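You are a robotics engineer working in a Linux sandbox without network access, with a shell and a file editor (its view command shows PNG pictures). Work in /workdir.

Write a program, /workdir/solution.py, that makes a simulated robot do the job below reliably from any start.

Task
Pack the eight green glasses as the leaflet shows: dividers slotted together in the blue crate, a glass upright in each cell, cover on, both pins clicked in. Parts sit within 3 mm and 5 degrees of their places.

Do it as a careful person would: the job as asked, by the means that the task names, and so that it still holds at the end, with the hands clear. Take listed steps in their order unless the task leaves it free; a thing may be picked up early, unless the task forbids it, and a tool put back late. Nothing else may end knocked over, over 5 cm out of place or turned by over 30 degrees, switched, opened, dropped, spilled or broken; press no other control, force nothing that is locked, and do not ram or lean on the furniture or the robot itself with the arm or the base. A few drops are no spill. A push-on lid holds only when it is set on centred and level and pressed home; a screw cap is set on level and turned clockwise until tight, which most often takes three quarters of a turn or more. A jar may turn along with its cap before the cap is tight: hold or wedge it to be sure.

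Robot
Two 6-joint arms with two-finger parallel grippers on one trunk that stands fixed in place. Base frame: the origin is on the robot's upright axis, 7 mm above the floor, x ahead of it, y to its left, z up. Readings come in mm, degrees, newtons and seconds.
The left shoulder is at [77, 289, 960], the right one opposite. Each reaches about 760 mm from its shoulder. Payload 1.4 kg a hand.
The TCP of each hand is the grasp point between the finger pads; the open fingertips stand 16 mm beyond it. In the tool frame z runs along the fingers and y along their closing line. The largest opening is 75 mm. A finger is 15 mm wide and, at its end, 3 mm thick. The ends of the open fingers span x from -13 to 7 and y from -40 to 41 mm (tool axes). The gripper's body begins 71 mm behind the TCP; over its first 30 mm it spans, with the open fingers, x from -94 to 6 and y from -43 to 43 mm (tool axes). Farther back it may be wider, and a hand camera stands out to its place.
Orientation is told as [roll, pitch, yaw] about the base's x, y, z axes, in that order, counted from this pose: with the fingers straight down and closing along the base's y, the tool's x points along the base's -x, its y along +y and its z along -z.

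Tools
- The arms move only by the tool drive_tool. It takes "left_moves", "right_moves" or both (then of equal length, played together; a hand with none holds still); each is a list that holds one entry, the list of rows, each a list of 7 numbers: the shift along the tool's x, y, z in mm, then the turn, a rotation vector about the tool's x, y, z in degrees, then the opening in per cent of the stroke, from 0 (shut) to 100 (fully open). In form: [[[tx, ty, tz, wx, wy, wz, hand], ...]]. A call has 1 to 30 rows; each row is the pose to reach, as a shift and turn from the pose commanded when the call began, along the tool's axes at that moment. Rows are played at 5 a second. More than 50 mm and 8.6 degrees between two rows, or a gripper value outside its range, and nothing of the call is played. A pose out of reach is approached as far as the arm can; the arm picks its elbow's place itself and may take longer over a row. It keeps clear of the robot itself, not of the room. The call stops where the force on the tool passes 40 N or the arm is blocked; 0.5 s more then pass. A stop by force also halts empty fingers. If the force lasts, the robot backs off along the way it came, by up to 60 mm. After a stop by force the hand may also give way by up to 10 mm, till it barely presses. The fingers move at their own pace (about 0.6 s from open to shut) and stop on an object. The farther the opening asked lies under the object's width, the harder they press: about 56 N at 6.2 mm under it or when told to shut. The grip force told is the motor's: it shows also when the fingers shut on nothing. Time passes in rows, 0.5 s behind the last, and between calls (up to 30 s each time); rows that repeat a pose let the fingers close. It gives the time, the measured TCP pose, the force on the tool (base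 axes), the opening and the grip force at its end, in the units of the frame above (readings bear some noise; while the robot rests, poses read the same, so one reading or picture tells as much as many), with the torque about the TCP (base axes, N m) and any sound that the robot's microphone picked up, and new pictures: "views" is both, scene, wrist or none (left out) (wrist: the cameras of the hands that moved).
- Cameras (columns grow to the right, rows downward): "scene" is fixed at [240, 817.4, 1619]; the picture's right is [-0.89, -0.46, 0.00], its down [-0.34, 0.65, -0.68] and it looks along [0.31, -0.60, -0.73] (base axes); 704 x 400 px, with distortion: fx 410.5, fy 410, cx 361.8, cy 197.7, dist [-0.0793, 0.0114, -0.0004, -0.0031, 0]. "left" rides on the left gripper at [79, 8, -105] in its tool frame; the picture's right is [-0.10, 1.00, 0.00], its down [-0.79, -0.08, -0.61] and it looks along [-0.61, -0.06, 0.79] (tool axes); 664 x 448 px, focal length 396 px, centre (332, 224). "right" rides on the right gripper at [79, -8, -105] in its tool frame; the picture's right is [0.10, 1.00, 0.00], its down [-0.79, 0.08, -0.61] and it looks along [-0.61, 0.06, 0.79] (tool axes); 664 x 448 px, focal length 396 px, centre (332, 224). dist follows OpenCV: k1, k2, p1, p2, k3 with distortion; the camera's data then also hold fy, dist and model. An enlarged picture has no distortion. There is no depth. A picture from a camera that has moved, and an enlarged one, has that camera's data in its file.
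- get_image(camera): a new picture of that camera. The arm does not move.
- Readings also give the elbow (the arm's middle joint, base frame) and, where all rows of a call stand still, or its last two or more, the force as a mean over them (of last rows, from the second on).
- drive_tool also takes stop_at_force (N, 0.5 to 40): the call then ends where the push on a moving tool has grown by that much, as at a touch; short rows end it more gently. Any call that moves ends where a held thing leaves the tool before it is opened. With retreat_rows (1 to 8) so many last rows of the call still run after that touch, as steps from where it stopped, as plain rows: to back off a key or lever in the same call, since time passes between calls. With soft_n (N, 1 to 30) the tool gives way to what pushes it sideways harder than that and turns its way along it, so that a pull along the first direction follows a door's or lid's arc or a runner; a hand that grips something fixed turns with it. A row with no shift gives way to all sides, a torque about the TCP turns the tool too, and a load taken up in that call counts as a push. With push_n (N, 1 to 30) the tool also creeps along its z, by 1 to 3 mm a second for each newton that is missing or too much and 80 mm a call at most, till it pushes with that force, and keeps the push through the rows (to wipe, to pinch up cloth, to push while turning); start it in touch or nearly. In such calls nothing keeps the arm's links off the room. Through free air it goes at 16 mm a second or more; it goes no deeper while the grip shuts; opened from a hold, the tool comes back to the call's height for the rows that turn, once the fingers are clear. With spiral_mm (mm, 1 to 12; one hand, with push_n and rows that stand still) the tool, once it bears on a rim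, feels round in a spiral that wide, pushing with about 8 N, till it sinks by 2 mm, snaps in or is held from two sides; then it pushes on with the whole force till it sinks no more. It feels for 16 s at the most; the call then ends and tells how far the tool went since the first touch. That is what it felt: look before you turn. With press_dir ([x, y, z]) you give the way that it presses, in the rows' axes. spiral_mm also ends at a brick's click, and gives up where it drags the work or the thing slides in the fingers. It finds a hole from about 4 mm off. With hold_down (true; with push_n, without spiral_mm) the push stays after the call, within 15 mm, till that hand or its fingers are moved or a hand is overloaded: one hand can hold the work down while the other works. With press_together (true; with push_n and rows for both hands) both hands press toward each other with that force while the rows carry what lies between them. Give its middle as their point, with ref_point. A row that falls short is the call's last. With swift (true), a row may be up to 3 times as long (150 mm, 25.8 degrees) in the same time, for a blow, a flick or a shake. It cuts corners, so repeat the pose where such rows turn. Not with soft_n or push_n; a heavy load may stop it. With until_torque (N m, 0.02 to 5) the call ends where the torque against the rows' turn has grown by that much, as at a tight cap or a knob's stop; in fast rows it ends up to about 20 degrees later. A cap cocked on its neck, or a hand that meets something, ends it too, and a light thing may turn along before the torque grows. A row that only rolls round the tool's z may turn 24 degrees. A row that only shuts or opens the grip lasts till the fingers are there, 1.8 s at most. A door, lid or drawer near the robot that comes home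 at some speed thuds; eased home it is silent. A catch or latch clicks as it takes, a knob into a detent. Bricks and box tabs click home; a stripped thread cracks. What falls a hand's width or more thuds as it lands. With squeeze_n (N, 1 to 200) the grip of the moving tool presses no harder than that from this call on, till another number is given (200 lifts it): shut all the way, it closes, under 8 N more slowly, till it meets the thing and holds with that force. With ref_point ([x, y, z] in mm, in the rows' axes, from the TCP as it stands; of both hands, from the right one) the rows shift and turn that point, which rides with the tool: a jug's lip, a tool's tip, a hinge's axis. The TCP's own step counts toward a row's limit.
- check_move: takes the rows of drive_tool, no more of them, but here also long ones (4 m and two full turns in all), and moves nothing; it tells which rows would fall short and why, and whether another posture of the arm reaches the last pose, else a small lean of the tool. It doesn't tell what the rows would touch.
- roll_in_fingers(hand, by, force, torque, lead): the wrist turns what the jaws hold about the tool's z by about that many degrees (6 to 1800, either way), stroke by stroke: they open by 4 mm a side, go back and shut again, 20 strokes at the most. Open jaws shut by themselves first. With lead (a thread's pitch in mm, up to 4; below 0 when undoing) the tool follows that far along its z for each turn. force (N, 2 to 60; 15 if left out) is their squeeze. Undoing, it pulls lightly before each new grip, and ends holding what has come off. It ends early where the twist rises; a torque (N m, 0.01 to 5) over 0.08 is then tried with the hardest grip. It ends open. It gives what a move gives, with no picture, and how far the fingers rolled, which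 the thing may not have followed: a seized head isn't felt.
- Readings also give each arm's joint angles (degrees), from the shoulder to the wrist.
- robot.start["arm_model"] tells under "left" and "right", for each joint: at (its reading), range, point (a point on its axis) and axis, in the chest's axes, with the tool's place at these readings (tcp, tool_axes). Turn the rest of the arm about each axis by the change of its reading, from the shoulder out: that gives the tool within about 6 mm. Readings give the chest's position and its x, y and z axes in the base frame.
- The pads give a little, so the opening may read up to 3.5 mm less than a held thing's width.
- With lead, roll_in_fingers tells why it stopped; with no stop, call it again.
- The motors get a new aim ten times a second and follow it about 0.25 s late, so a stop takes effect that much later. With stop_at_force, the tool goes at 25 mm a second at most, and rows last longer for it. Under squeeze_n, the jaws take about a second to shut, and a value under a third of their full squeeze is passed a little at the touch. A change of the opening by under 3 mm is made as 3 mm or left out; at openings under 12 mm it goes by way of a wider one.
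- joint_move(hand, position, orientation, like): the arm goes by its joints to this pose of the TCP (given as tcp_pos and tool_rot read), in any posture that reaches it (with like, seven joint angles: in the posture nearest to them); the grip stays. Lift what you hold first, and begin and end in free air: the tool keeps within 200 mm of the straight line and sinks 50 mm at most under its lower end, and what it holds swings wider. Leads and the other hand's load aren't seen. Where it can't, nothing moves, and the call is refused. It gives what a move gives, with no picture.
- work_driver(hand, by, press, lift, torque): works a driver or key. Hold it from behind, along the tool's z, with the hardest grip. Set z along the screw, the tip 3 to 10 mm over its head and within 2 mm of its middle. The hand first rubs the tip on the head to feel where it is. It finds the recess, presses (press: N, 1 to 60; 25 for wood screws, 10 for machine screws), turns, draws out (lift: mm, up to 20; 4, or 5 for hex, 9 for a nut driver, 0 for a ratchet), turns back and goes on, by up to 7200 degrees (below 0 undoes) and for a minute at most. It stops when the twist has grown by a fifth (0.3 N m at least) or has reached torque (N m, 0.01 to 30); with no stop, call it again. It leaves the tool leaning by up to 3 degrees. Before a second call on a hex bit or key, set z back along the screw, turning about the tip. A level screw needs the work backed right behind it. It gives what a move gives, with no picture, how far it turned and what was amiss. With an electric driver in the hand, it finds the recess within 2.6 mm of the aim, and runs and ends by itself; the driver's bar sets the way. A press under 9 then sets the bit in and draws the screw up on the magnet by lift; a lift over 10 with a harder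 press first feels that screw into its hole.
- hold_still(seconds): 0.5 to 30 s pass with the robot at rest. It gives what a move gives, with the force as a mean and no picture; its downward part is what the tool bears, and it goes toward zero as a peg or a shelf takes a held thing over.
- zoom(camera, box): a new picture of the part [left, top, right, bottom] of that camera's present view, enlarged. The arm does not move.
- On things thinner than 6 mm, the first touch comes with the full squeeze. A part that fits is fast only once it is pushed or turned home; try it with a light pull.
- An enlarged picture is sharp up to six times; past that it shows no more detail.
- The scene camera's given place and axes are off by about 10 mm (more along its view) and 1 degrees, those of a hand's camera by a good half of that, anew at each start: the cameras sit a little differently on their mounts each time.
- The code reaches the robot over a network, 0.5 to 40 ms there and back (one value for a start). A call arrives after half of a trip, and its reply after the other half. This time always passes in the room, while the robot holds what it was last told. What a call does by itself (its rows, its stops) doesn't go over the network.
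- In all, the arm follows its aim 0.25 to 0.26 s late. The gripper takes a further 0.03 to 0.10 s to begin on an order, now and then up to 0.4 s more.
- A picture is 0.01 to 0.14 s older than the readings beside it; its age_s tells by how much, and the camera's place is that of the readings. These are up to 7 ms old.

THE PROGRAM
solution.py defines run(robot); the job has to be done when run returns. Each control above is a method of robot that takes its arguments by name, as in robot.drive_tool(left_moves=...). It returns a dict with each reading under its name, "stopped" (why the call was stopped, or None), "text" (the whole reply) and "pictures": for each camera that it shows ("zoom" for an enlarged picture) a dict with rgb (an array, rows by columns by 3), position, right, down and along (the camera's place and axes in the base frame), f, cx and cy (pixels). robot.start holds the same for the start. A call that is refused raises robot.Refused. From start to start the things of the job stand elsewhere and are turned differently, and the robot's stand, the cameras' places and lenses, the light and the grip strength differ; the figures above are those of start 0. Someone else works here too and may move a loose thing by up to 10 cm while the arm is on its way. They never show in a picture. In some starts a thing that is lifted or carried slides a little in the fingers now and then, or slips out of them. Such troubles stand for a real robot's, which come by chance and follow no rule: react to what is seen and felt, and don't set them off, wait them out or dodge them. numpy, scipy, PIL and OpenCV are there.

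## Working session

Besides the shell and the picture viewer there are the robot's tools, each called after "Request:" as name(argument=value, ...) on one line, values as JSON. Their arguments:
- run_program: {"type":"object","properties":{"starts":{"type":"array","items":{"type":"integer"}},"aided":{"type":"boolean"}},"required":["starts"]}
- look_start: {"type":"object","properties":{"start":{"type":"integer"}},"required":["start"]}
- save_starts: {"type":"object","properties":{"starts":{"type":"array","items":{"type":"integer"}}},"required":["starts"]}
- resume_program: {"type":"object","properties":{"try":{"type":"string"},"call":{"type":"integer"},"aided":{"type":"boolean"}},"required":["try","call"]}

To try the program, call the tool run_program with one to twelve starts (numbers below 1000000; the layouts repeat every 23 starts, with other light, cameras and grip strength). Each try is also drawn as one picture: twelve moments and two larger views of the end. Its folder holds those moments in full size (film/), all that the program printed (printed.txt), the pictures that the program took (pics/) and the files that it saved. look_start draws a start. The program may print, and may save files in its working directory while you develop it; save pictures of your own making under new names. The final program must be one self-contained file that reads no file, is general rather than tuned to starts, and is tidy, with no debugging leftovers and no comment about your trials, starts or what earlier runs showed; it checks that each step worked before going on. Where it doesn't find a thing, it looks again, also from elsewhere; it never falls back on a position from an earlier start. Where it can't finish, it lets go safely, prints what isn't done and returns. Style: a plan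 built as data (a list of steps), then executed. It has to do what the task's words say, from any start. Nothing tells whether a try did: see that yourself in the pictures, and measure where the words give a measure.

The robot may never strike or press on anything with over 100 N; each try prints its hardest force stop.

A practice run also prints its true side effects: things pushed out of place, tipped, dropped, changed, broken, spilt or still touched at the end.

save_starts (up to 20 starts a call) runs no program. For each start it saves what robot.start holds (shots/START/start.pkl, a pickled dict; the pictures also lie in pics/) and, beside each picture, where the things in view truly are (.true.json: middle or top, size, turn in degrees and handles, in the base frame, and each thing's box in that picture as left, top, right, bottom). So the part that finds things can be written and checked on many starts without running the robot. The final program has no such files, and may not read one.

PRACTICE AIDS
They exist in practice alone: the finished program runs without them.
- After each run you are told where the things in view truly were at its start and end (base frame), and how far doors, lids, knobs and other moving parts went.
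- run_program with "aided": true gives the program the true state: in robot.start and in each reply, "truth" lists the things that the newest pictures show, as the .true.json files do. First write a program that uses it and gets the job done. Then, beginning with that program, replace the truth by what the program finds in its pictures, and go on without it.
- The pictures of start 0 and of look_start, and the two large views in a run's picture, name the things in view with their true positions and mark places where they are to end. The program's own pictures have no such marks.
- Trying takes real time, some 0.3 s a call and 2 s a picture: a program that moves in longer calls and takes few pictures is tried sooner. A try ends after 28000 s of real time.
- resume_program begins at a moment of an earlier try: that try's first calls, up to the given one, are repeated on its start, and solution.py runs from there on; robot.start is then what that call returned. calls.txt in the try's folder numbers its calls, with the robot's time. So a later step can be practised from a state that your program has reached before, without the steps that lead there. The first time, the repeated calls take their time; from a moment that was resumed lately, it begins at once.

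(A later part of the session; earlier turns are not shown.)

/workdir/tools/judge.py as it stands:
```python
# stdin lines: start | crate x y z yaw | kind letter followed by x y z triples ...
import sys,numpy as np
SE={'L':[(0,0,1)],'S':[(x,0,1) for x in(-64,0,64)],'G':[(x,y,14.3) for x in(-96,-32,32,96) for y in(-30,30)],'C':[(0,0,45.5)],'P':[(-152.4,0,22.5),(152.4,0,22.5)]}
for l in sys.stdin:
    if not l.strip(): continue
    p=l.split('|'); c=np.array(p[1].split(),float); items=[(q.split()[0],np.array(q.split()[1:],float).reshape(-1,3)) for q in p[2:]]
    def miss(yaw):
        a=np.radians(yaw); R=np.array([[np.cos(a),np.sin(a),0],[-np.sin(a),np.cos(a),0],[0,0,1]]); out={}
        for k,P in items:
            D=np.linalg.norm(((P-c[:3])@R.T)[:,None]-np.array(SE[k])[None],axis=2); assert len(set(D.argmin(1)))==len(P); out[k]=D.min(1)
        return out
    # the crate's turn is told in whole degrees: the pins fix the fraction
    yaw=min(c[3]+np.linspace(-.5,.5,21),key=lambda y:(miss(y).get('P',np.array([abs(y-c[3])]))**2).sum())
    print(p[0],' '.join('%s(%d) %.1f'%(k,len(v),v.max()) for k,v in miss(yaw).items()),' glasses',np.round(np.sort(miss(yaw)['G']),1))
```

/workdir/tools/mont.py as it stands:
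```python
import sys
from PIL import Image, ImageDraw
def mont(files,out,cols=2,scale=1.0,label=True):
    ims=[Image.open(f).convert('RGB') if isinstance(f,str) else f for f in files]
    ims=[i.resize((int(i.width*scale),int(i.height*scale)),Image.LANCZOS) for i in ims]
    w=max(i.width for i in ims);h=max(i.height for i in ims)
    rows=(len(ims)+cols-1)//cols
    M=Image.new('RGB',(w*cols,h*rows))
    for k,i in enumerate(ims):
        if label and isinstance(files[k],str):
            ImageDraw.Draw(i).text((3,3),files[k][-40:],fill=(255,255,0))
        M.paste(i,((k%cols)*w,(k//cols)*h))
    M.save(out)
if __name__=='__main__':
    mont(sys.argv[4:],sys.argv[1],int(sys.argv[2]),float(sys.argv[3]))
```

```bash
cd /workdir && python3 tools/judge.py <<'E'
335|372 213 759 101|L 372 213 760|S 384 150 760 360 276 760 372 213 760|G 407 186 773 337 239 773 348 176 773 395 251 773 419 124 773 361 114 773 325 302 773 383 312 773|C 372 212 804|P 400 63 781 344 362 781
337|488 -196 756 114|L 488 -196 757|S 488 -196 757 462 -138 757 514 -255 757|G 554 -272 770 529 -213 770 476 -97 770 500 -296 770 474 -238 770 502 -155 770 422 -122 770 448 -179 770|C 487 -196 801|P 426 -57 779
338|359 175 756 -73|L 359 174 757|S 378 114 757 340 236 757 359 175 757|G 302 258 770 397 152 770 322 197 770 417 92 770 340 134 770 359 275 770 377 214 770 360 74 770|C 359 175 802|P 313 320 778 404 29 779
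340|458 149 757 -79|L 459 149 758|S 458 150 758 446 212 758 472 87 758|G 493 125 771 423 175 771 482 187 771 468 250 771 436 113 771 507 62 771 410 237 771 449 49 771|C 459 149 802|P 489 0 779 427 298 780
342|507 8 754 108|L 507 8 755|S 527 -53 755 488 69 755 507 8 755|G 526 46 768 545 -14 768 507 108 768 565 -74 768 449 89 768 469 29 768 509 -92 768 489 -32 768|C 507 8 799|P 460 153 776 554 -137 777
344|502 67 763 85|L 502 67 764|S 497 3 764 502 67 764 507 131 764|G 480 164 777 535 96 777 540 160 777 523 -32 777 469 37 777 528 32 777 475 102 777 464 -26 777|C 502 67 808|P 515 219 785 489 -85 785
346|421 -139 764 49|L 421 -138 765|S 380 -187 765 463 -90 765|G 462 -40 778 464 -135 778 505 -88 778 383 -228 778 333 -192 778 415 -97 778 423 -182 778 378 -143 778|C 421 -138 809|P 321 -254 786 521 -24 786
348|387 23 761 81|L 387 23 762|S 377 -40 762 396 86 762 387 23 762|G 369 119 775 420 48 775 430 112 775 412 -12 775 360 56 775 352 -3 775 342 -64 775 401 -75 775|C 387 23 806|P 409 174 783 364 -128 783
349|400 207 758 55|L 401 207 759|S 437 260 759 400 207 759 364 155 759|G 473 266 772 356 200 772 402 164 772 388 247 772 369 115 772 320 150 772 425 301 772 438 213 772|C 400 207 804|P 313 82 781 487 332 781
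351|365 12 770 84|L 365 12 771|S 372 76 771 358 -51 771 365 12 771|G 324 -80 784 339 48 784 405 104 784 346 111 784 397 40 784 385 -86 784 332 -17 784 392 -22 784|C 365 13 815|P 349 -140 792 381 164 792
354|390 -82 771 -102|L 390 -83 772|S 377 -145 772 402 -20 772 390 -82 772|G 400 -182 785 439 5 785 380 17 785 367 -45 785 426 -57 785 413 -120 785 341 -170 785 354 -108 785|C 389 -83 817|P 358 -232 793 421 67 794
357|491 45 759 -96|L 491 46 760|S 485 -18 760 491 45 760 497 109 760|G 524 74 773 470 144 773 465 80 773 519 11 773 512 -53 773 457 16 773 531 138 773 452 -47 773|C 491 45 805|P 476 -106 781 506 197 782
E
cat tools/packed.py | head -30; cat exp/e_jolt.py; cat tools/t_jolt.py
```

```text
335 L(1) 0.0 S(3) 0.2 G(8) 1.2 C(1) 1.1 P(2) 0.9  glasses [0.4 0.4 0.5 0.5 1.2 1.2 1.2 1.2]
337 L(1) 0.0 S(3) 0.6 G(8) 1.6 C(1) 1.1 P(1) 0.5  glasses [0.4 0.5 0.6 0.6 0.7 0.8 1.  1.6]
338 L(1) 1.0 S(3) 0.1 G(8) 1.5 C(1) 0.5 P(2) 0.9  glasses [0.5 0.7 0.9 1.1 1.2 1.3 1.4 1.5]
340 L(1) 1.0 S(3) 1.4 G(8) 1.7 C(1) 1.1 P(2) 0.9  glasses [0.6 1.  1.  1.2 1.2 1.3 1.6 1.7]
342 L(1) 0.0 S(3) 0.7 G(8) 1.7 C(1) 0.5 P(2) 0.5  glasses [0.3 0.5 0.8 0.9 1.1 1.2 1.2 1.7]
344 L(1) 0.0 S(3) 0.5 G(8) 1.3 C(1) 0.5 P(2) 0.5  glasses [0.3 0.3 0.6 0.6 0.8 1.1 1.3 1.3]
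346 L(1) 1.0 S(2) 1.0 G(8) 6.9 C(1) 1.1 P(2) 0.5  glasses [0.8 0.8 1.  2.4 2.4 3.9 4.7 6.9]
348 L(1) 0.0 S(3) 0.6 G(8) 4.2 C(1) 0.5 P(2) 0.8  glasses [1.1 1.4 1.8 2.  2.6 3.7 3.7 4.2]
349 L(1) 1.0 S(3) 0.8 G(8) 7.0 C(1) 0.5 P(2) 0.5  glasses [2.4 4.  4.4 4.7 5.6 5.8 6.6 7. ]
351 L(1) 0.0 S(3) 0.7 G(8) 1.4 C(1) 1.1 P(2) 0.7  glasses [0.5 0.5 0.7 0.9 1.1 1.2 1.2 1.4]
354 L(1) 1.0 S(3) 1.4 G(8) 1.2 C(1) 1.5 P(2) 1.2  glasses [0.3 0.4 0.5 0.6 0.6 0.8 0.9 1.2]
357 L(1) 1.0 S(3) 0.8 G(8) 1.6 C(1) 0.5 P(2) 0.8  glasses [0.3 0.7 0.8 0.8 0.8 0.9 1.  1.6]
# packed.py BATCH start:x,y,z,yaw ... : the program's clearest view of the packed crate before the cover
import sys,glob,cv2,json,numpy as np
out=[]
for a in sys.argv[2:]:
    st,c=a.split(':'); c=np.array(c.split(','),float); y=np.radians(c[3]); best=None
    P=np.array([(x*np.cos(y)-v*np.sin(y),x*np.sin(y)+v*np.cos(y),40) for x in(-96,-32,32,96) for v in(-30,30)])+c[:3]
    for f in sorted(glob.glob('runs/%s_start%s/pics/*.png'%(sys.argv[1],st))):
        j=json.load(open(f[:-3]+'json')); q=(P-j['position'])@np.array([j['right'],j['down'],j['along']]).T
        if 'scene' in f or q[:,2].mean()<215 or j["along"][2]>-.75: continue
        u=np.int32(q[:,:2]/q[:,2:]*j['f']+[j['cx'],j['cy']])
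        if u.min()<15 or u[:,0].max()>650 or u[:,1].max()>430: continue
        im=cv2.imread(f); h,s,v=cv2.cvtColor(cv2.blur(im,(15,15)),cv2.COLOR_BGR2HSV)[u[:,1],u[:,0]].T
        m=cv2.cvtColor(im[250:252,330:332],cv2.COLOR_BGR2HSV); sc=min(((h>35)&(h<98)&(s>60)).sum(),7)+int(f.split("/")[-1].split("_")[0])/5000
        if best is None or sc>best[0]: best=sc,f,im
    im=best[2]; cv2.putText(im,best[1][5:],(5,20),0,.6,(0,255,255),2); out.append(cv2.resize(im,(498,336),interpolation=cv2.INTER_AREA))
while len(out)%3: out.append(out[0]*0)
cv2.imwrite('view/packed.png',np.vstack([np.hstack(out[i:i+3]) for i in range(0,len(out),3)]))

def experiment(robot):
    def show(tag):
        T=robot.get_image(camera='right')['truth']
        print(tag,sorted(tuple(t['centre'])+(t['yaw'],t['tilt']) for t in T if 'dessert' in t['name'] and t['centre'][1]<200),[(t['centre'],t['tilt'],t['foot_top_z']) for t in T if 'blue glass' in t['name'] or 'pin' in t['name'] and t['centre'][1]>0])
    def grip(p,n=2,**k): return robot.drive_tool(left_moves=[[[0]*6+[p]]*n],**k)
    for p in ([400,0,900],[390,-50,900],[380,-100,900],[350,-150,920]):
        try: robot.joint_move(hand='right',position=p,orientation=[0,-10,70]); break
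        except robot.Refused: pass
    show('start')
    robot.hold_still(seconds=2); show('wait')
    for f in (45,35,25,15,8,3):
        r=grip(0,squeeze_n=f); show(('soft',r['left_ft_force'],r['left_gripper_force'],r['left_gripper_width']))
    r=grip(40); show(('open',r['left_ft_force'],r['left_gripper_width']))
"""glasses that move in the crate while other things are handled"""
from lib import *
for d in sorted(sum((glob.glob(f'runs/{a}*') for a in sys.argv[1:]),[])):
    try: D=pickle.load(open(d+'/dev.pkl','rb'))
    except Exception: continue
    P=D['pics']; k0=next((k for k,p in enumerate(P) if p['held']=='cover'),None)
    if k0 is None or not P[k0]['truth']: continue
    known=[]; out=[]
    for k in range(k0-6,len(P)):
        mv=[]
        for t in P[k]['truth'] or []:
            if 'dessert' not in t['name']: continue
            c=np.array(t['centre'][:2]); j=[i for i,g in enumerate(known) if np.linalg.norm(g-c)<25]
            if not j: known.append(c); continue
            if np.linalg.norm(known[j[0]]-c)>1.5: mv.append(tuple(int(x) for x in c-known[j[0]]))
            known[j[0]]=c
        if mv: out.append((k,P[k]['n'],P[k-1]['held'],mv))
    print(d[5:],out) if out else print('.',end='')
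```

```bash
cd /workdir; ls runs | tail -15; ls runs/114_start349; ls runs/114_start349/pics | tail -50; cat runs/114_start349/printed.txt | tail -40
```

```text
113_start325
113_start328
113_start331
114_start335
114_start337
114_start338
114_start340
114_start342
114_start344
114_start346
114_start348
114_start349
114_start351
114_start354
114_start357
calls.txt
film
film.png
pics
printed.txt
solution.py
615_right.json
615_right.png
619_right.json
619_right.png
626_right.json
626_right.png
630_left.json
630_left.png
633_left.json
633_left.png
636_left.json
636_left.png
645_left.json
645_left.png
648_right.json
648_right.png
650_right.json
650_right.png
654_right.json
654_right.png
658_right.json
658_right.png
660_right.json
660_right.png
670_left.json
670_left.png
672_left.json
672_left.png
676_left.json
676_left.png
680_left.json
680_left.png
682_left.json
682_left.png
687_left.json
687_left.png
691_left.json
691_left.png
693_left.json
693_left.png
700_left.json
700_left.png
702_left.json
702_left.png
705_left.json
705_left.png
707_left.json
707_left.png
717_left.json
717_left.png
```

```bash
cd /workdir; cat src/i_hands.py
```

```text
# ---------------------------------------------------------------- handling

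# Where a thing is offered to its seat, one after the other: along the fingers' plane, across it, and turned.
OFFERS = [(0, 0, 0)] * 2 + [sign * np.array(offset) for offset in
                            [(2.5, 0, 0), (0, 2, 0), (2, 2, 0), (2, -2, 0), (5, 0, 0), (0, 0, 0.8), (0, 4.5, 0), (8, 0, 0)]
                            for sign in (0, -1, 1)]
PUSHES = (4, 8, 12, 15, 18, 21, 24, 27, 30, 33, 35)  # N on a pin
SLIDES = [shift(x, 0, z) @ spin(y=pitch) for x, z, pitch in
          [(4, 0, 0), (-4, 0, 0), (8, 0, 0), (-8, 0, 0), (0, 4, 0), (0, 8, 0), (0, -4, 0), (0, 0, 5), (0, 0, -5),
           (0, 0, 10), (0, 0, -10), (0, 4, 5), (0, 4, -5)]]
SWINGS = [spin(y=sign * pitch) for pitch in (16, 23, 32) for sign in (1, -1)]  # a round thing is held at two points only


def raised(tool, height):
    return shift(z=height) @ tool


def backed_off(tool, distance):
    """The pose from which open fingers go straight down over what they are to grip."""
    return pose(distance * unit(UP - tool[2, 1] * tool[:3, 1])) @ tool


def clicked(arm):
    return 'snap' in arm.heard or 'click' in arm.heard


def skidded(arm, goal):
    return np.hypot(*arm.misses(goal).mean(0)[:2]) > 8


def lengthwise(picture, thing):
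    """How far along its length a divider stands from where it should; far off, only a sharp match counts."""
    def seen(x, play, jumps=()):
        return refit(picture, thing.kind.shape, thing.frame @ shift(x), 5, (play, 1, 0.3, 5, 0.1, 1), jumps)

    places = np.arange(-24, 25, 1.5)
    shares = np.array([seen(x, 0.1).share for x in places])
    near = seen(0, 4, SLIDES[:4])
    far = seen(places[np.argmax(shares - ndimage.median_filter(shares, 9, mode='nearest'))], 4)
    found = far if far.share > near.share + 0.06 and far.count > near.count else near
    return difference(thing.frame, found.frame)[0]


class Packer(Scout):
    """Takes things, carries them and puts them into their seats."""

    def __init__(self, robot):
        super().__init__(robot)
        self.chooser = Chooser(self.bench, list(self.arms.values()))

    def see_held(self, arm, picture):
        """Measures how the thing sits in the fingers."""
        kind = arm.held.kind
        if not arm.holding:
            raise Trouble(f'the {kind.name} has slipped out of the hand')
        shape = self.bench.crate_shape() if kind is CRATE else kind.shape
        sags = [pose(-depth * arm.tool[2, :3]) for depth in (10, 14, 18) if kind is GLASS]
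        found = refit(picture, placed(shape, arm.grasp), arm.tool, 2.5, (1.5, 0.6, 1.5, 1.8, 2, 1.8),
                      SLIDES + SWINGS + sags if kind.round else SLIDES, 0.2)
        if found.share > kind.shares[0] and found.count > 11:
            arm.hold = inverse(arm.tool) @ found.frame @ arm.grasp
            if found.share > kind.shares[1]:
                arm.grasp = arm.hold

    def opening(self, tool, thing, width):
        """An opening that leaves the fingers as much room outside as inside."""
        gap = gaps(self.bench.blocks([thing]), balls_at(tool[None], gripper_balls(width + SPARE)))[0]
        return width + np.clip(SPARE / 2 + gap, 5, 14)

    def take(self, arm, thing, move):
        """Brings the open fingers down over a thing and grips it."""
        def see_grip(look):
            if not self.see_thing(look, thing, 2.5, 0.3):
                raise Trouble(f'the {kind.name} is not between the fingers')
            return thing.frame @ hold

        kind = thing.kind
        hold, width = kind.holds[move.twin, move.grip], kind.widths[move.grip]
        opening, arm.opening = self.opening(thing.frame @ hold, thing, width), STROKE
        thing.shun(hold)  # until it has worked
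        picture = self.bench.peek(arm, backed_off(thing.frame @ hold, 55), thing.hull, kind.aside)
        if not self.see_thing(picture, thing, *((6, 0.55) if thing.looks < 2 else (3, 0.3))):
            raise Trouble(f'the {kind.name} is not where it was')
        arm.opening = opening
        self.bench.travel(arm, backed_off(thing.frame @ hold, 45))
        arm.settle(backed_off(thing.frame @ hold, 30), (opening - width) / 6)
        arm.sink(thing.frame @ hold, 9)
        if np.linalg.norm(difference(arm.tool, thing.frame @ hold)[:3]) > 9:
            raise Trouble(f'the hand does not get down to the {kind.name}')
        arm.home_in(see_grip, 1.2)
        self.close_on(arm, thing, move)
        thing.qualms, thing.looks = 0.0, 0

    def close_on(self, arm, thing, move):
        """Grips the thing that is between the open fingers."""
        kind, before = thing.kind, arm.tool
        grip, width = kind.grips[move.grip], kind.widths[move.grip]
        for squeeze in (6, 200) if kind.round else (200,):
            arm.grip(0, squeeze_n=squeeze)
            if not max(0.45 * width, width - 4.8) < arm.width < 1.04 * width + 0.9:
                raise Trouble(f'the fingers missed the {kind.name}')
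        slip = difference(inverse(grip), inverse(before) @ thing.frame @ kind.twins[move.twin])
        arm.grasp = arm.hold = inverse(grip) @ nudge(slip * [1, 0, 1, 0, 1, 0])
        arm.held, thing.frame, thing.seat = thing, before @ arm.hold, None
        for part in self.bench.packed if kind is CRATE else ():
            part.seat = kind.twins[move.twin] @ part.seat
        self.bench.vacate(thing)

    def lift(self, arm):
        arm.slide(raised(arm.tool, arm.held.kind.lift), 16)
        self.see_held(arm, arm.picture())

    def regrip(self, arm, move):
        """Stands the held divider beside its rack and grips it anew: edge-on, a slide in the fingers hardly shows."""
        def see_grip(look):  # it may lean on a finger, so the hand follows it only along its length
            thing.frame = thing.frame @ shift(lengthwise(look, thing))
            return thing.frame @ grip

        thing = arm.held
        grip = thing.kind.grips[move.grip]
        frames = np.array([levelled(thing.frame) @ shift(y=y) for y in (-14, 14)])
        frame = frames[gaps(self.bench.blocks([thing]), balls_at(frames @ grip, gripper_balls(12))).argmax()]
        arm.slide(raised(arm.tool, 70))  # if it has turned in the fingers, one end hangs low
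        self.bench.travel(arm, raised(frame @ grip, thing.kind.lift + 50))
        arm.settle(raised(frame @ grip, 45), 1.5)
        for height in (5, -10, -25):  # pressed onto the board, it turns level again
            arm.slide(raised(frame @ grip, height), 6)
            if np.linalg.norm(difference(arm.tool, frame @ grip)[:3]) < 14:
                break
        else:
            raise Trouble(f'the {thing.kind.name} does not come to stand beside its rack')
        arm.press(0)
        arm.held, rack, thing.frame = None, thing.frame, frame
        arm.grip(9)
        arm.slide(frame @ grip)
        arm.home_in(see_grip, 2.5)
        self.close_on(arm, thing, move._replace(twin=0))
        self.lift(arm)
        thing.frame = rack

    def let_go(self, arm, at_once=False):
        """Eases off, opens the fingers after that or at once, and draws them away."""
        thing = arm.held
        thing.frame, arm.held = arm.tool @ arm.hold, None
        self.bench.set_crate(self.bench.crate.frame)
        opening = self.opening(arm.tool, thing, arm.width + 1.5)
        arm.opening = opening if at_once else 0
        arm.press(0)
        arm.grip(opening)
        arm.slide(backed_off(arm.tool, 50), 16)

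    def set_down(self, arm, frame):
        kind = arm.held.kind
        self.bench.travel(arm, raised(frame @ inverse(arm.hold), kind.lift))
        self.see_held(arm, arm.picture())
        arm.settle(raised(frame @ inverse(arm.hold), 20), 1.2, 16)
        arm.slide(raised(frame @ inverse(arm.hold), -6), 5)
        arm.press(2)
        self.let_go(arm)

    def over(self, arm, seat, height, offer=(0, 0, 0)):
        """The tool's pose when what it holds is so high over that seat."""
        frame = self.bench.crate.frame @ shift(z=height) @ seat
        return frame @ shift(*offer[:2]) @ spin(z=offer[2]) @ inverse(arm.hold)

    def height(self, arm, seat):
        """How high the held thing is over its seat."""
        return (inverse(self.bench.crate.frame @ seat) @ arm.tool @ arm.hold)[2, 3]

    def approach(self, arm, seat):
        """Takes the held thing high over its seat, making sure of the crate on the way."""
        kind, crate = arm.held.kind, self.bench.crate
        for _ in range(2):
            picture = self.bench.peek(arm, self.over(arm, seat, kind.lift), apply(crate.frame, CRATE_POINTS))
            self.see_held(arm, picture)
            if self.see_crate(arm, picture, *((0.8, 0.25) if kind is COVER else (7, 0.55))):
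                break
            self.locate_crate(self.use(HANDS[arm.hand == 'left']) if kind is COVER else arm)
            self.use(arm.hand)
        self.bench.travel(arm, self.over(arm, seat, kind.lift))
        arm.settle(self.over(arm, seat, kind.lift - 10), 2.5)

    def align(self, arm, seat, height, offer, within):
        """Sees the held thing and the crate in one picture, and brings the thing to that height over its seat."""
        def see_both(picture):
            self.see_held(arm, picture)
            if arm.held.kind is not COVER and not self.see_crate(arm, picture, 2, 0.4) and height > 1:
                raise Trouble('the crate is not where it was')
            return self.over(arm, seat, height, offer)

        arm.home_in(see_both, within)

    def rock(self, arm, seat, offer):
        """Rocks a divider that has turned in the fingers and jams between the crate's walls; tells whether it sank."""
        hold = arm.hold
        heights = -arm.misses(self.over(arm, seat, 0, offer))[:, 2]
        if heights.max() > 35 or np.ptp(heights) > 5:  # it rests on the rim
            return False
        for pitch in (-3, 3, -6, 0):
            arm.hold = hold @ spin(y=pitch * np.sign(inverse(hold)[0, 3]))
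            arm.slide(self.over(arm, seat, 0, offer), 7)
            if self.height(arm, seat) < 10:
                return True
        return False

    def offer(self, arm, seat, offer):
        """Lowers the held thing gently into the mouth of its seat; tells whether it went in."""
        kind = arm.held.kind
        for height in (kind.entry + 6, kind.entry - 14, 10)[:3 if kind.entry > 20 else 1]:
            sunk = arm.sink(self.over(arm, seat, height, offer), 7)
            if not (sunk or kind in (LONG, SHORT) and self.rock(arm, seat, offer)):
                return False
            if height > kind.entry:
                self.align(arm, seat, kind.entry + 4, offer, 1.5 if kind is GLASS else 0.8)
        if kind is GLASS:  # nothing guides it to the middle of its cell
            self.align(arm, seat, 0.7, (0.9, 0, 0), 0.6)
        elif kind is PIN:  # pressed this far, it stands firmly enough for the last push
            arm.slide(self.over(arm, seat, 0, offer), 7)
            arm.press(10, self.over(arm, seat, 0, offer))
            if skidded(arm, self.over(arm, seat, 0, offer)):
                return clicked(arm)
        else:
            arm.slide(self.over(arm, seat, -3, offer), 7)
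            arm.press(4)
        return self.height(arm, seat) < {GLASS: 7, COVER: 3, PIN: 6}.get(kind, 14) or clicked(arm)

    def insert(self, arm, seat, move):
        """Offers the held thing to its seat till it goes in, and leaves it there."""
        thing, arm.heard, in_place = arm.held, '', False
        for count, offer in enumerate(OFFERS[:8] if thing.kind is GLASS else OFFERS):
            try:
                if count > 1 and not any(offer) and thing.kind in (LONG, SHORT) and not self.bench.strays(thing.kind):
                    self.regrip(arm, move)
                if not (any(offer) and in_place):
                    self.approach(arm, seat)
                if self.offer(arm, seat, offer):
                    break
                in_place = True
            except Trouble:
                in_place = False
                if not arm.holding:
                    raise
            arm.slide(raised(arm.tool, max(thing.kind.entry + 8 - self.height(arm, seat), 8)))
        else:
            thing.qualms = 3.0 * (np.arange(len(thing.kind.grips)) == move.grip)
            raise Trouble(f'the {thing.kind.name} does not go into its seat')
        self.leave_in(arm, seat)

    def leave_in(self, arm, seat):
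        """Lets go of a thing in its seat and checks how it sits."""
        thing = arm.held
        self.let_go(arm, thing.kind is PIN)  # gripped in its hole, a pin passes any jerk on to the glasses
        thing.seat, thing.clicked = seat, clicked(arm)
        self.bench.set_crate(self.bench.crate.frame)
        self.confirm(arm, thing)

    def ease_cover_down(self):
        """Wiggles a cover that is pinned at one end and has sprung onto the crate's rim at the other."""
        self.search(COVER)
        cover, seat = self.chooser.next_of(COVER)
        move, _ = self.chooser.route(cover, cover.frame)
        arm = self.use(HANDS[move.arm])
        self.take(arm, cover, move)
        seat = facing(seat, inverse(self.bench.crate.frame) @ cover.frame)
        with contextlib.suppress(Trouble):
            for x, y, _ in [*ring([(0, 5)]), (0, 0, 0)]:
                arm.slide(self.over(arm, seat, -2, (x, y, 0)), 4)
        self.leave_in(arm, seat)

    def click_in(self, pin):
        """Presses with the shut fingertips on the head of a pin that stands in its hole, till it clicks."""
        def see_head(look):
            if not self.see_crate(arm, look, 2, 0.3):
                raise Trouble('the crate is not where it was')
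            return raised(pose(askew) @ pin.frame @ touch, 13)

        bench = self.bench
        which, touch = self.chooser.push(pin)
        arm = self.use(HANDS[which])
        arm.opening = STROKE
        picture = bench.peek(arm, raised(pin.frame @ touch, 45), np.r_[pin.hull, apply(bench.crate.frame, CRATE_POINTS)])
        if not self.see_crate(arm, picture, 7):
            picture = self.locate_crate(arm)
        askew = (self.confirm(arm, pin, picture) - pin.frame)[:3] @ [0, 0, PIN_LENGTH, 1] * [1, 1, 0]
        askew -= np.clip(askew, -1.5, 1.5)
        arm.opening, arm.heard = 0, ''
        bench.travel(arm, raised(pose(askew) @ pin.frame @ touch, 30))
        arm.slide(raised(pose(askew) @ pin.frame @ touch, 16))
        arm.home_in(see_head, 0.8)
        arm.slide(pose(askew) @ pin.frame @ touch, 5)
        with contextlib.suppress(Trouble):  # as the pin snaps home, the hand may be stopped
            for force in PUSHES:
                arm.press(force, pin.frame @ touch)
                if clicked(arm) or force > 8 and skidded(arm, pin.frame @ touch):
                    break
            arm.press(4)
        pin.clicked = clicked(arm)
        arm.slide(raised(arm.tool, 40))

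    def rake(self, arm, glass):
        """Rolls a glass that lies too far off to be gripped toward the arm, under the shut fingers."""
        x, y, _ = glass.middle - ARM_FOOT[arm.hand]
        top = pose(glass.middle + UP * GLASS_RADIUS) @ spin(z=math.degrees(math.atan2(y, x)))
        slant = grips([(0, 0)], [72])[0] @ spin(z=70)
        overlap = max((reach for reach in range(8, 22, 2) if arm.reach(top @ shift(reach - 15) @ slant)[1] > 3), default=0)
        if not overlap:
            raise Trouble('a glass has rolled out of reach')
        arm.opening = 0
        self.bench.travel(arm, top @ shift(-50, 0, 35) @ slant)
        arm.settle(top @ shift(overlap - 15, 0, 18) @ slant, 2)
        arm.slide(top @ shift(overlap - 15, 0, -2) @ slant, 5)
        arm.slide(top @ shift(-40, 0, 0) @ slant, 10)
        arm.slide(top @ shift(-60, 0, 50) @ slant)
        self.bench.lose(glass, glass.frame)

    def carry(self, kind):
        """Brings one thing of this kind into a seat, if need be by way of stopovers at which it is gripped anew."""
        bench = self.bench
        thing, seat = self.chooser.next_of(kind)
        for _ in range(4):
            goal = bench.crate.frame @ seat
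            if thing.seat is None and not self.inspect(self.use(self.chooser.likely_hand(thing, goal)), thing):
                break
            if kind is GLASS and tilt(thing.frame) > 45 and self.chooser.strains(kind, thing.frame).min() >= NEVER:
                self.rake(self.busy, thing)
                break
            move, frame = self.chooser.route(thing, goal)
            arm = self.use(HANDS[move.arm])
            if kind is COVER and frame is goal:  # it will veil the crate, so that is measured beforehand
                tool = raised(goal @ kind.holds[move.goal_twin, move.grip], kind.lift)
                if not self.see_crate(arm, bench.peek(arm, tool, apply(bench.crate.frame, CRATE_POINTS)), 7):
                    self.locate_crate(arm)
                    break
            self.take(arm, thing, move)
            self.lift(arm)
            if frame is goal:
                self.insert(arm, seat @ kind.twins[move.goal_twin], move)
                break
            self.set_down(arm, frame @ kind.twins[move.goal_twin])

    def move_crate(self):
        """Moves the crate, while it is still light, to where it is easier to pack; tells whether that was needed."""
        bench = self.bench
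        better = not any(thing.kind is GLASS for thing in bench.packed) and self.chooser.crate_move()
        if better:
            move, frame = better
            arm = self.use(HANDS[move.arm])
            before = bench.crate.frame
            self.locate_crate(arm)
            if np.linalg.norm(difference(before, bench.crate.frame)) < 8:
                self.take(arm, bench.crate, move)
                self.lift(arm)
                self.set_down(arm, frame @ CRATE.twins[move.goal_twin])
                self.locate_crate(arm)
        return bool(better)

    def fill(self, kind):
        """One more step toward having a thing in each seat of its kind; tells whether all are seen to be there."""
        bench = self.bench
        proud = [pin for pin in bench.packed if pin.kind is PIN and not pin.clicked]
        if kind is PIN and bench.vacant(COVER):
            self.ease_cover_down()
        elif proud:
            self.click_in(proud[0])
            if bench.vacant(PIN):  # pinned at one end only, the cover may spring up at the other
                self.confirm(self.busy, *bench.of(COVER))
        elif bench.vacant(kind):
            self.search(kind)
            if not self.move_crate():
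                self.carry(kind)
        else:
            picture = self.locate_crate(self.busy)
            for thing in bench.of(kind) if kind.round else ():
                self.confirm(self.busy, thing, picture)
            return not bench.vacant(kind)
        return False

    def recover(self):
        """Frees the working hand after a mishap: what it still holds goes back to where it was taken from."""
        arm = self.busy
        if arm is None:
            return
        if not arm.holding:
            if arm.held:
                self.bench.lose(arm.held, arm.tool @ arm.hold)
                self.robot.hold_still(seconds=4)
            arm.held = None
            arm.grip(min(max(arm.width + 6, 12), STROKE))
        if arm.tool[2, 3] < self.bench.table + 150:
            arm.slide(raised(arm.tool, 45))
        if arm.held:
            self.set_down(arm, arm.held.frame)

    def clear_hands(self):
        if self.busy and self.busy.held:
            self.recover()
        for arm in self.arms.values():
            self.rest(arm)
        return True
```

```bash
cd /workdir; for s in 346 348 349; do echo == $s; wc -l runs/114_start$s/calls.txt; done; sed -n 595,720p runs/114_start349/calls.txt | cut -c1-260
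```

```text
== 346
795 runs/114_start346/calls.txt
== 348
660 runs/114_start348/calls.txt
== 349
668 runs/114_start349/calls.txt
595 803.5 s drive_tool
596 803.5 s get_image
597 807.3 s drive_tool
598 811.5 s drive_tool
599 811.5 s get_image
600 815.1 s drive_tool
601 815.1 s get_image
602 816.0 s drive_tool
603 817.3 s drive_tool
604 819.0 s drive_tool
605 819.0 s get_image
606 821.2 s drive_tool
607 822.6 s drive_tool
608 824.3 s drive_tool
609 824.3 s get_image
610 828.8 s drive_tool
611 828.8 s get_image
612 830.4 s drive_tool
613 832.5 s drive_tool
614 834.0 s drive_tool
615 835.3 s drive_tool
616 836.2 s drive_tool
617 837.9 s drive_tool
618 844.0 s drive_tool
619 848.6 s drive_tool
620 848.6 s get_image
621 855.3 s drive_tool
622 855.3 s get_image
623 856.2 s drive_tool
624 857.6 s drive_tool
625 859.5 s drive_tool
626 859.5 s get_image
627 861.8 s drive_tool
628 862.7 s drive_tool
629 864.4 s drive_tool
630 864.4 s get_image
631 870.2 s drive_tool
632 870.2 s get_image
633 871.8 s drive_tool
634 872.9 s drive_tool
635 874.8 s drive_tool
636 874.8 s get_image
637 875.5 s drive_tool
638 876.3 s drive_tool
639 877.0 s drive_tool
640 877.0 s get_image
641 877.7 s drive_tool
642 877.7 s get_image
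643 879.3 s drive_tool
644 881.8 s drive_tool
645 884.3 s drive_tool
646 885.2 s drive_tool
647 886.9 s drive_tool
648 889.1 s drive_tool
649 889.1 s get_image
650 893.9 s drive_tool
651 893.9 s get_image
652 895.3 s drive_tool
653 896.6 s drive_tool
654 896.6 s get_image
655 897.4 s drive_tool
656 897.4 s get_image
657 898.9 s drive_tool
658 900.2 s drive_tool
659 901.5 s drive_tool
660 902.8 s drive_tool
661 904.1 s drive_tool
662 905.5 s drive_tool
663 907.1 s drive_tool
664 908.9 s drive_tool
665 911.0 s drive_tool
666 911.0 s get_image
667 914.9 s drive_tool
668 915.8 s drive_tool
```

```bash
cd /workdir; cat src/d_arm.py; cat tools/t_jolt.py; cat exp/e_jolt.py; cat build.sh
```

```text
# ---------------------------------------------------------------- one arm

class Trouble(Exception):
    """A step did not go as planned."""


STIFFNESS = np.radians([80.0, 80.0, 80.0, 10.0, 10.0, 10.0])  # N m per degree
FRICTION = np.array([0.24, 0.33, 0.22, 0.16, 0.18, 0.18])  # degrees by which each joint trails its command
PLAY = 0.14  # degrees to either side by which the first joint's motor turns before the arm follows
# What makes the hand lie elsewhere than it is read: the foot's shift and tilt, the joints' offsets,
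# the sag of three joints under their load, the first joint's play and the fingers' seat.
USUAL_ERRORS = np.r_[np.zeros(11), 0.03, 0.05, 0.25, -1.0, np.zeros(6)]
ERROR_SPREAD = np.r_[[5.0] * 3, [0.6] * 2, [1.0] * 3, [3.0] * 3, 0.02, 0.03, 0.15, 0.25, [1.0] * 3, [0.4] * 3]
Sighting = namedtuple('Sighting', 'joints lag crate weight')


def weight_torques(hand, joints):
    """The arm's own weight on shoulder, elbow and wrist, in N m."""
    _, at, axes = chain(hand, joints)
    places = np.array([(at[1] + at[2]) / 2, (at[2] + at[3]) / 2, 0.25 * at[3] + 0.75 * at[4] - 55 * axes[4],
                       at[4] + 55 * axes[5]])
    weights = np.array([1.47, 0.98, 0.47, 1.1]) * 0.00981
    out = np.array([axes[1, 1], -axes[1, 0], 0.0])
    return np.array([weights[k:] @ (places[k:] - at[k + 1]) @ out for k in range(3)])


def true_pose(hand, joints, lag, errors):
    true = joints + errors[5:11] + np.clip(lag, -0.35, 0.35) * np.r_[errors[14], [-0.08] * 5]
    true[1:4] += errors[11:14] * weight_torques(hand, joints)
    foot = pose(ARM_FOOT[hand] + errors[:3], turn((errors[3], errors[4], 0))) @ pose(-ARM_FOOT[hand])
    return foot @ forward(hand, true) @ nudge(errors[15:])


def camera_pose(data):
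    left, _, right = np.linalg.svd(np.array([data['right'], data['down'], data['along']]).T)
    return pose(data['position'], left @ right)


def eased(length):
    """Shares of a way that is `length` full rows long, with a gentle start and end."""
    steps = np.r_[0.4, np.ones(max(0, math.ceil(length - 1.1))), 0.5, 0.2] if length > 0.6 else np.ones(1)
    return np.cumsum(steps) / steps.sum()


class Arm:
    """Moves one hand to true poses in the room and takes its pictures."""

    def __init__(self, robot, hand):
        self.robot, self.hand = robot, hand
        self.errors, self.room = USUAL_ERRORS.copy(), np.eye(4)
        self.heard, self.bearing = '', 0.0
        self.read(robot.start)
        self.aim, self.opening = self.reading, self.width
        self.told_mount = inverse(self.reading) @ camera_pose(robot.start['pictures'][hand])
        self.mount = self.told_mount
        self.greys = []
        self.held = None
        self.grasp = self.hold = np.eye(4)  # the held thing's pose in the hand: as last seen well, and as last seen

    def read(self, reply):
        self.reading = pose(reply[self.hand + '_tcp_pos'], axes_of(reply[self.hand + '_tool_rot']))
        self.width = reply[self.hand + '_gripper_width']
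        self.posture = reply[self.hand + '_joint angles']
        self.heard += reply.get('text', '')
        self.bearing = np.clip(self.bearing, self.joints[0] - PLAY, self.joints[0] + PLAY)

    @property
    def joints(self):
        return backward(self.hand, self.reading)[0]

    @property
    def lag(self):
        """How far the first joint trails its motor, and the other motors their commands."""
        joints = self.joints
        return np.r_[joints[0] - self.bearing, backward(self.hand, self.aim)[0][1:] - joints[1:]]

    @property
    def tool(self):
        return self.room @ true_pose(self.hand, self.joints, self.lag, self.errors)

    @property
    def holding(self):
        return self.held is not None and self.width > 0.4 * self.held.kind.widths.min()

    def tool_at(self, joints):
        return self.room @ true_pose(self.hand, joints, np.zeros(6), self.errors)

    def reach(self, tools):
        """Roughly the joints for many true poses, and the room left to the arm's limits."""
        foot = self.room @ pose(ARM_FOOT[self.hand] + self.errors[:3], turn((*self.errors[3:5], 0)))
        offsets = self.errors[5:11] + np.r_[0, self.errors[11:14] * [10, 5, 0.5], 0, 0]
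        return backward(self.hand, pose(ARM_FOOT[self.hand]) @ inverse(foot) @ tools, offsets)

    def joints_for(self, goal):
        joints = self.reach(goal)[0]
        for _ in range(3):
            joints = joints + self.reach(goal)[0] - self.reach(self.tool_at(joints))[0]
        return joints

    def relax(self):
        """Commands the pose at which the hand is; after that the commanded pose is known exactly."""
        self.aim = self.reading
        with contextlib.suppress(self.robot.Refused):
            self.read(self.robot.joint_move(hand=self.hand, position=self.aim[:3, 3].tolist(),
                                            orientation=rpy_of(self.aim).tolist(), like=list(self.posture)))

    def play(self, aims, **options):
        """Commands these poses, one to a row."""
        path = [self.aim]
        for aim in aims:
            start, step = path[-1], difference(path[-1], aim)
            parts = max(1, math.ceil(max(np.linalg.norm(step[:3]) / 48, np.linalg.norm(step[3:]) / 8.3)))
            path += [start @ nudge(step * (k + 1) / parts) for k in range(parts)]
        opening = float(np.clip(100 * self.opening / STROKE, 0, 100))
        for first in range(1, len(path), 30):
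            rows = [difference(self.aim, aim).tolist() + [opening] for aim in path[first:first + 30]]
            reply = self.robot.drive_tool(**{self.hand + '_moves': [rows]}, **options)
            self.read(reply)
            self.aim = path[first:first + 30][-1]
            if reply['stopped'] or 'out of reach' in reply['text']:
                self.relax()
                if reply['stopped']:
                    raise Trouble(f'the {self.hand} arm was stopped: {reply["stopped"]}')
                break

    def give(self, joints, force, point=(0, 0, 0)):
        """How far the commands must lead the joints for this point of the tool to exert that force."""
        tool, at, axes = chain(self.hand, joints)
        return np.cross(axes, apply(tool, point) - at) @ force / 1000 / STIFFNESS

    def follow(self, way, **options):
        if self.held:
            middle = apply(self.hold, self.held.kind.middle)
            way = [joints + self.give(joints, UP * self.held.kind.weight, middle) for joints in way]
        self.play([forward(self.hand, joints) for joints in way], **options)

    def slide(self, goal, pace=12.0):
        """Goes straight to a true pose, `pace` mm a row, leading each joint by its friction."""
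        start = self.tool
        step = difference(start, goal)
        length = max(np.linalg.norm(step[:3]) / pace, np.linalg.norm(step[3:]) / 5)
        way = np.array([self.joints_for(start @ nudge(step * share)) for share in (0, *eased(length))])
        self.follow(way[1:] + np.clip((way[1:] - way[0]) / 0.1, -1, 1) * FRICTION)

    def sink(self, goal, pace):
        """Goes gently down to a true pose; tells whether it got there."""
        lead = 0.0
        for _ in range(2):
            self.slide(shift(z=-lead) @ goal, pace)
            short = -self.misses(goal)[:, 2].mean()
            if short < 8:
                return True
            lead = max(14 - short, 0)  # a stretched arm trails far behind
        return False

    def misses(self, goal):
        """How far the hand, or each point of what it holds, is from where it would be at this pose."""
        points = apply(self.hold, self.held.kind.hull) if self.held else [(0, 0, 10)]
        return apply(goal, points) - apply(self.tool, points)

    def near(self, goal, within):
        misses = self.misses(goal)
        return np.hypot(*misses.T[:2]).max() < within and abs(misses[:, 2].mean()) < 1.5 * within

    def settle(self, goal, within=0.8, pace=12.0):
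        """Goes to a true pose in free air until it is that near to it."""
        extra = np.zeros(3)
        for attempt in range(7):
            if self.near(goal, within + 0.08 * attempt):
                break
            extra += 0.4 * np.clip(self.misses(goal).mean(0), -3, 3) * (attempt > 0)
            self.slide(pose(extra) @ goal, pace)

    def home_in(self, see_goal, within):
        """Looks and corrects until a picture shows the hand at the goal that `see_goal` finds in it."""
        for attempt in range(4):
            goal = see_goal(self.picture())
            if self.near(goal, within * (1.2 + 0.3 * attempt)):
                break
            self.settle(goal, within)
            if not self.near(goal, within + 2):  # something is in the way
                break

    def press(self, force, over=None):
        """Presses straight down with about this force, where the hand is or else right over that pose."""
        joints = self.joints if over is None else self.joints_for(shift(z=(self.tool - over)[2, 3]) @ over)
        lead = self.give(joints, -UP * force, (0, 0, 10))
        start, end = backward(self.hand, self.aim)[0], joints + lead + np.clip(lead, -FRICTION, FRICTION)
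        self.follow([start + (end - start) * share for share in (*eased(abs(end - start).max() / 1.2), 1)])

    def grip(self, width, **options):
        rows = 2 + int(abs(width - self.width) / 20)
        self.opening = width
        self.play([self.aim] * rows, **options)

    def picture(self):
        data = self.robot.get_image(camera=self.hand)['pictures'][self.hand]
        self.reading = camera_pose(data) @ inverse(self.told_mount)
        picture = Picture(data, self.tool @ self.mount, 1)
        picture.hide([apply(self.tool, hull) for hull in gripper_hulls(self.width)])
        grey = picture.rgb[-130:, 100:-100][picture.clear[-130:, 100:-100] == 0] + 1.0  # the gripper
        self.greys.append(np.median(grey / grey.mean(1, keepdims=True), 0))
        picture.gains = np.float32(1 / np.median(self.greys, 0))
        return picture

    def find_fingers(self):
        """Learns from the open fingers' outline how the camera sits on the hand."""
        picture = self.picture()
        picture.eye, picture.clear[:] = self.told_mount, 1
        edges = finger_edges(self.width)
        for offset in sorted(lattice(*box(15, 15, -10, 10), 5), key=np.linalg.norm):
            guess = pose(self.told_mount[:3, :3] @ (offset * [1, 1, 2]))
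            found = fit([picture], lambda eye: edges, guess, (8, 8, 8, 0.3, 0.3, 0.3), (16, 10, 6, 3, 2))
            if found.share > 0.82:
                self.mount = inverse(found.frame) @ self.told_mount
                return True
        return False

    def sighting(self, seen, spread):
        """A record of the crate's pose in the camera's frame, from where the arm is now."""
        spread = spread * 0.5 + np.diag([0.3, 0.3, 0.3, 0.06, 0.06, 0.06]) ** 2
        return Sighting(self.joints, self.lag, self.mount @ seen, np.linalg.cholesky(np.linalg.inv(spread)).T)

    def calibrate(self, sightings):
        """Finds the arm's errors with which all sightings show one level crate; gives it and their misses."""
        def seen(errors):
            return [true_pose(self.hand, s.joints, s.lag, errors) @ s.crate for s in sightings]

        first = levelled(seen(self.errors)[-1])

        def crate(x):
            return first @ nudge([*x[-4:-1], 0, 0, x[-1]])

        def misses(x):
            return [difference(facing(crate(x), frame), frame) for frame in seen(USUAL_ERRORS + x[:-4] * ERROR_SPREAD)]

        def cost(x):
            return np.concatenate([s.weight @ miss for s, miss in zip(sightings, misses(x))] + [x[:-4]])

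        def lengths(costs):
            return np.linalg.norm(costs[:6 * len(sightings)].reshape(-1, 6), axis=1)

        x = np.r_[(self.errors - USUAL_ERRORS) / ERROR_SPREAD, np.zeros(4)]
        for robust in (False, False, True, True):
            now = cost(x)
            slopes = np.array([(cost(x + step) - now) / 0.01 for step in 0.01 * np.eye(len(x))]).T
            trust = np.ones(len(now))
            if robust:
                trust[:6 * len(sightings)] = np.repeat(1 / np.hypot(1, lengths(now) / 5), 6)
            x -= np.linalg.lstsq(slopes * trust[:, None], now * trust, rcond=None)[0]
        self.errors = USUAL_ERRORS + x[:-4] * ERROR_SPREAD
        return crate(x), lengths(cost(x))
"""glasses that move in the crate while other things are handled"""
from lib import *
for d in sorted(sum((glob.glob(f'runs/{a}*') for a in sys.argv[1:]),[])):
    try: D=pickle.load(open(d+'/dev.pkl','rb'))
    except Exception: continue
    P=D['pics']; k0=next((k for k,p in enumerate(P) if p['held']=='cover'),None)
    if k0 is None or not P[k0]['truth']: continue
    known=[]; out=[]
    for k in range(k0-6,len(P)):
        mv=[]
        for t in P[k]['truth'] or []:
            if 'dessert' not in t['name']: continue
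            c=np.array(t['centre'][:2]); j=[i for i,g in enumerate(known) if np.linalg.norm(g-c)<25]
            if not j: known.append(c); continue
            if np.linalg.norm(known[j[0]]-c)>1.5: mv.append(tuple(int(x) for x in c-known[j[0]]))
            known[j[0]]=c
        if mv: out.append((k,P[k]['n'],P[k-1]['held'],mv))
    print(d[5:],out) if out else print('.',end='')

def experiment(robot):
    def show(tag):
        T=robot.get_image(camera='right')['truth']
        print(tag,sorted(tuple(t['centre'])+(t['yaw'],t['tilt']) for t in T if 'dessert' in t['name'] and t['centre'][1]<200),[(t['centre'],t['tilt'],t['foot_top_z']) for t in T if 'blue glass' in t['name'] or 'pin' in t['name'] and t['centre'][1]>0])
    def grip(p,n=2,**k): return robot.drive_tool(left_moves=[[[0]*6+[p]]*n],**k)
    for p in ([400,0,900],[390,-50,900],[380,-100,900],[350,-150,920]):
        try: robot.joint_move(hand='right',position=p,orientation=[0,-10,70]); break
        except robot.Refused: pass
    show('start')
    robot.hold_still(seconds=2); show('wait')
    for f in (45,35,25,15,8,3):
        r=grip(0,squeeze_n=f); show(('soft',r['left_ft_force'],r['left_gripper_force'],r['left_gripper_width']))
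    r=grip(40); show(('open',r['left_ft_force'],r['left_gripper_width']))
#!/bin/bash
# build.sh [extra files]: concatenates the sources into solution.py
cd /workdir; (for f in $(LC_ALL=C ls src/*.py); do cat $f; echo; done; cat /dev/null "$@") > solution.py; python -m py_compile solution.py && wc -l solution.py
```

```bash
cd /workdir; ls runs/114_start349/pics/*.png | tail -36 | xargs -n1 basename | tr '\n' ' '; python3 tools/mont.py /tmp/m349.png 5 0.6 $(ls runs/114_start349/pics/*.png | tail -35); grep -n get_image runs/114_start349/calls.txt | tail -36 | cut -d' ' -f1 | cut -d: -f2| tr '\n' ' '
```

```text
578_left.png 581_left.png 583_left.png 587_left.png 590_left.png 597_left.png 599_left.png 603_right.png 605_right.png 609_right.png 613_right.png 615_right.png 619_right.png 626_right.png 630_left.png 633_left.png 636_left.png 645_left.png 648_right.png 650_right.png 654_right.png 658_right.png 660_right.png 670_left.png 672_left.png 676_left.png 680_left.png 682_left.png 687_left.png 691_left.png 693_left.png 700_left.png 702_left.png 705_left.png 707_left.png 717_left.png 531 534 536 540 543 550 552 555 557 561 565 567 571 578 581 584 587 596 599 601 605 609 611 620 622 626 630 632 636 640 642 649 651 654 656 666 
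```

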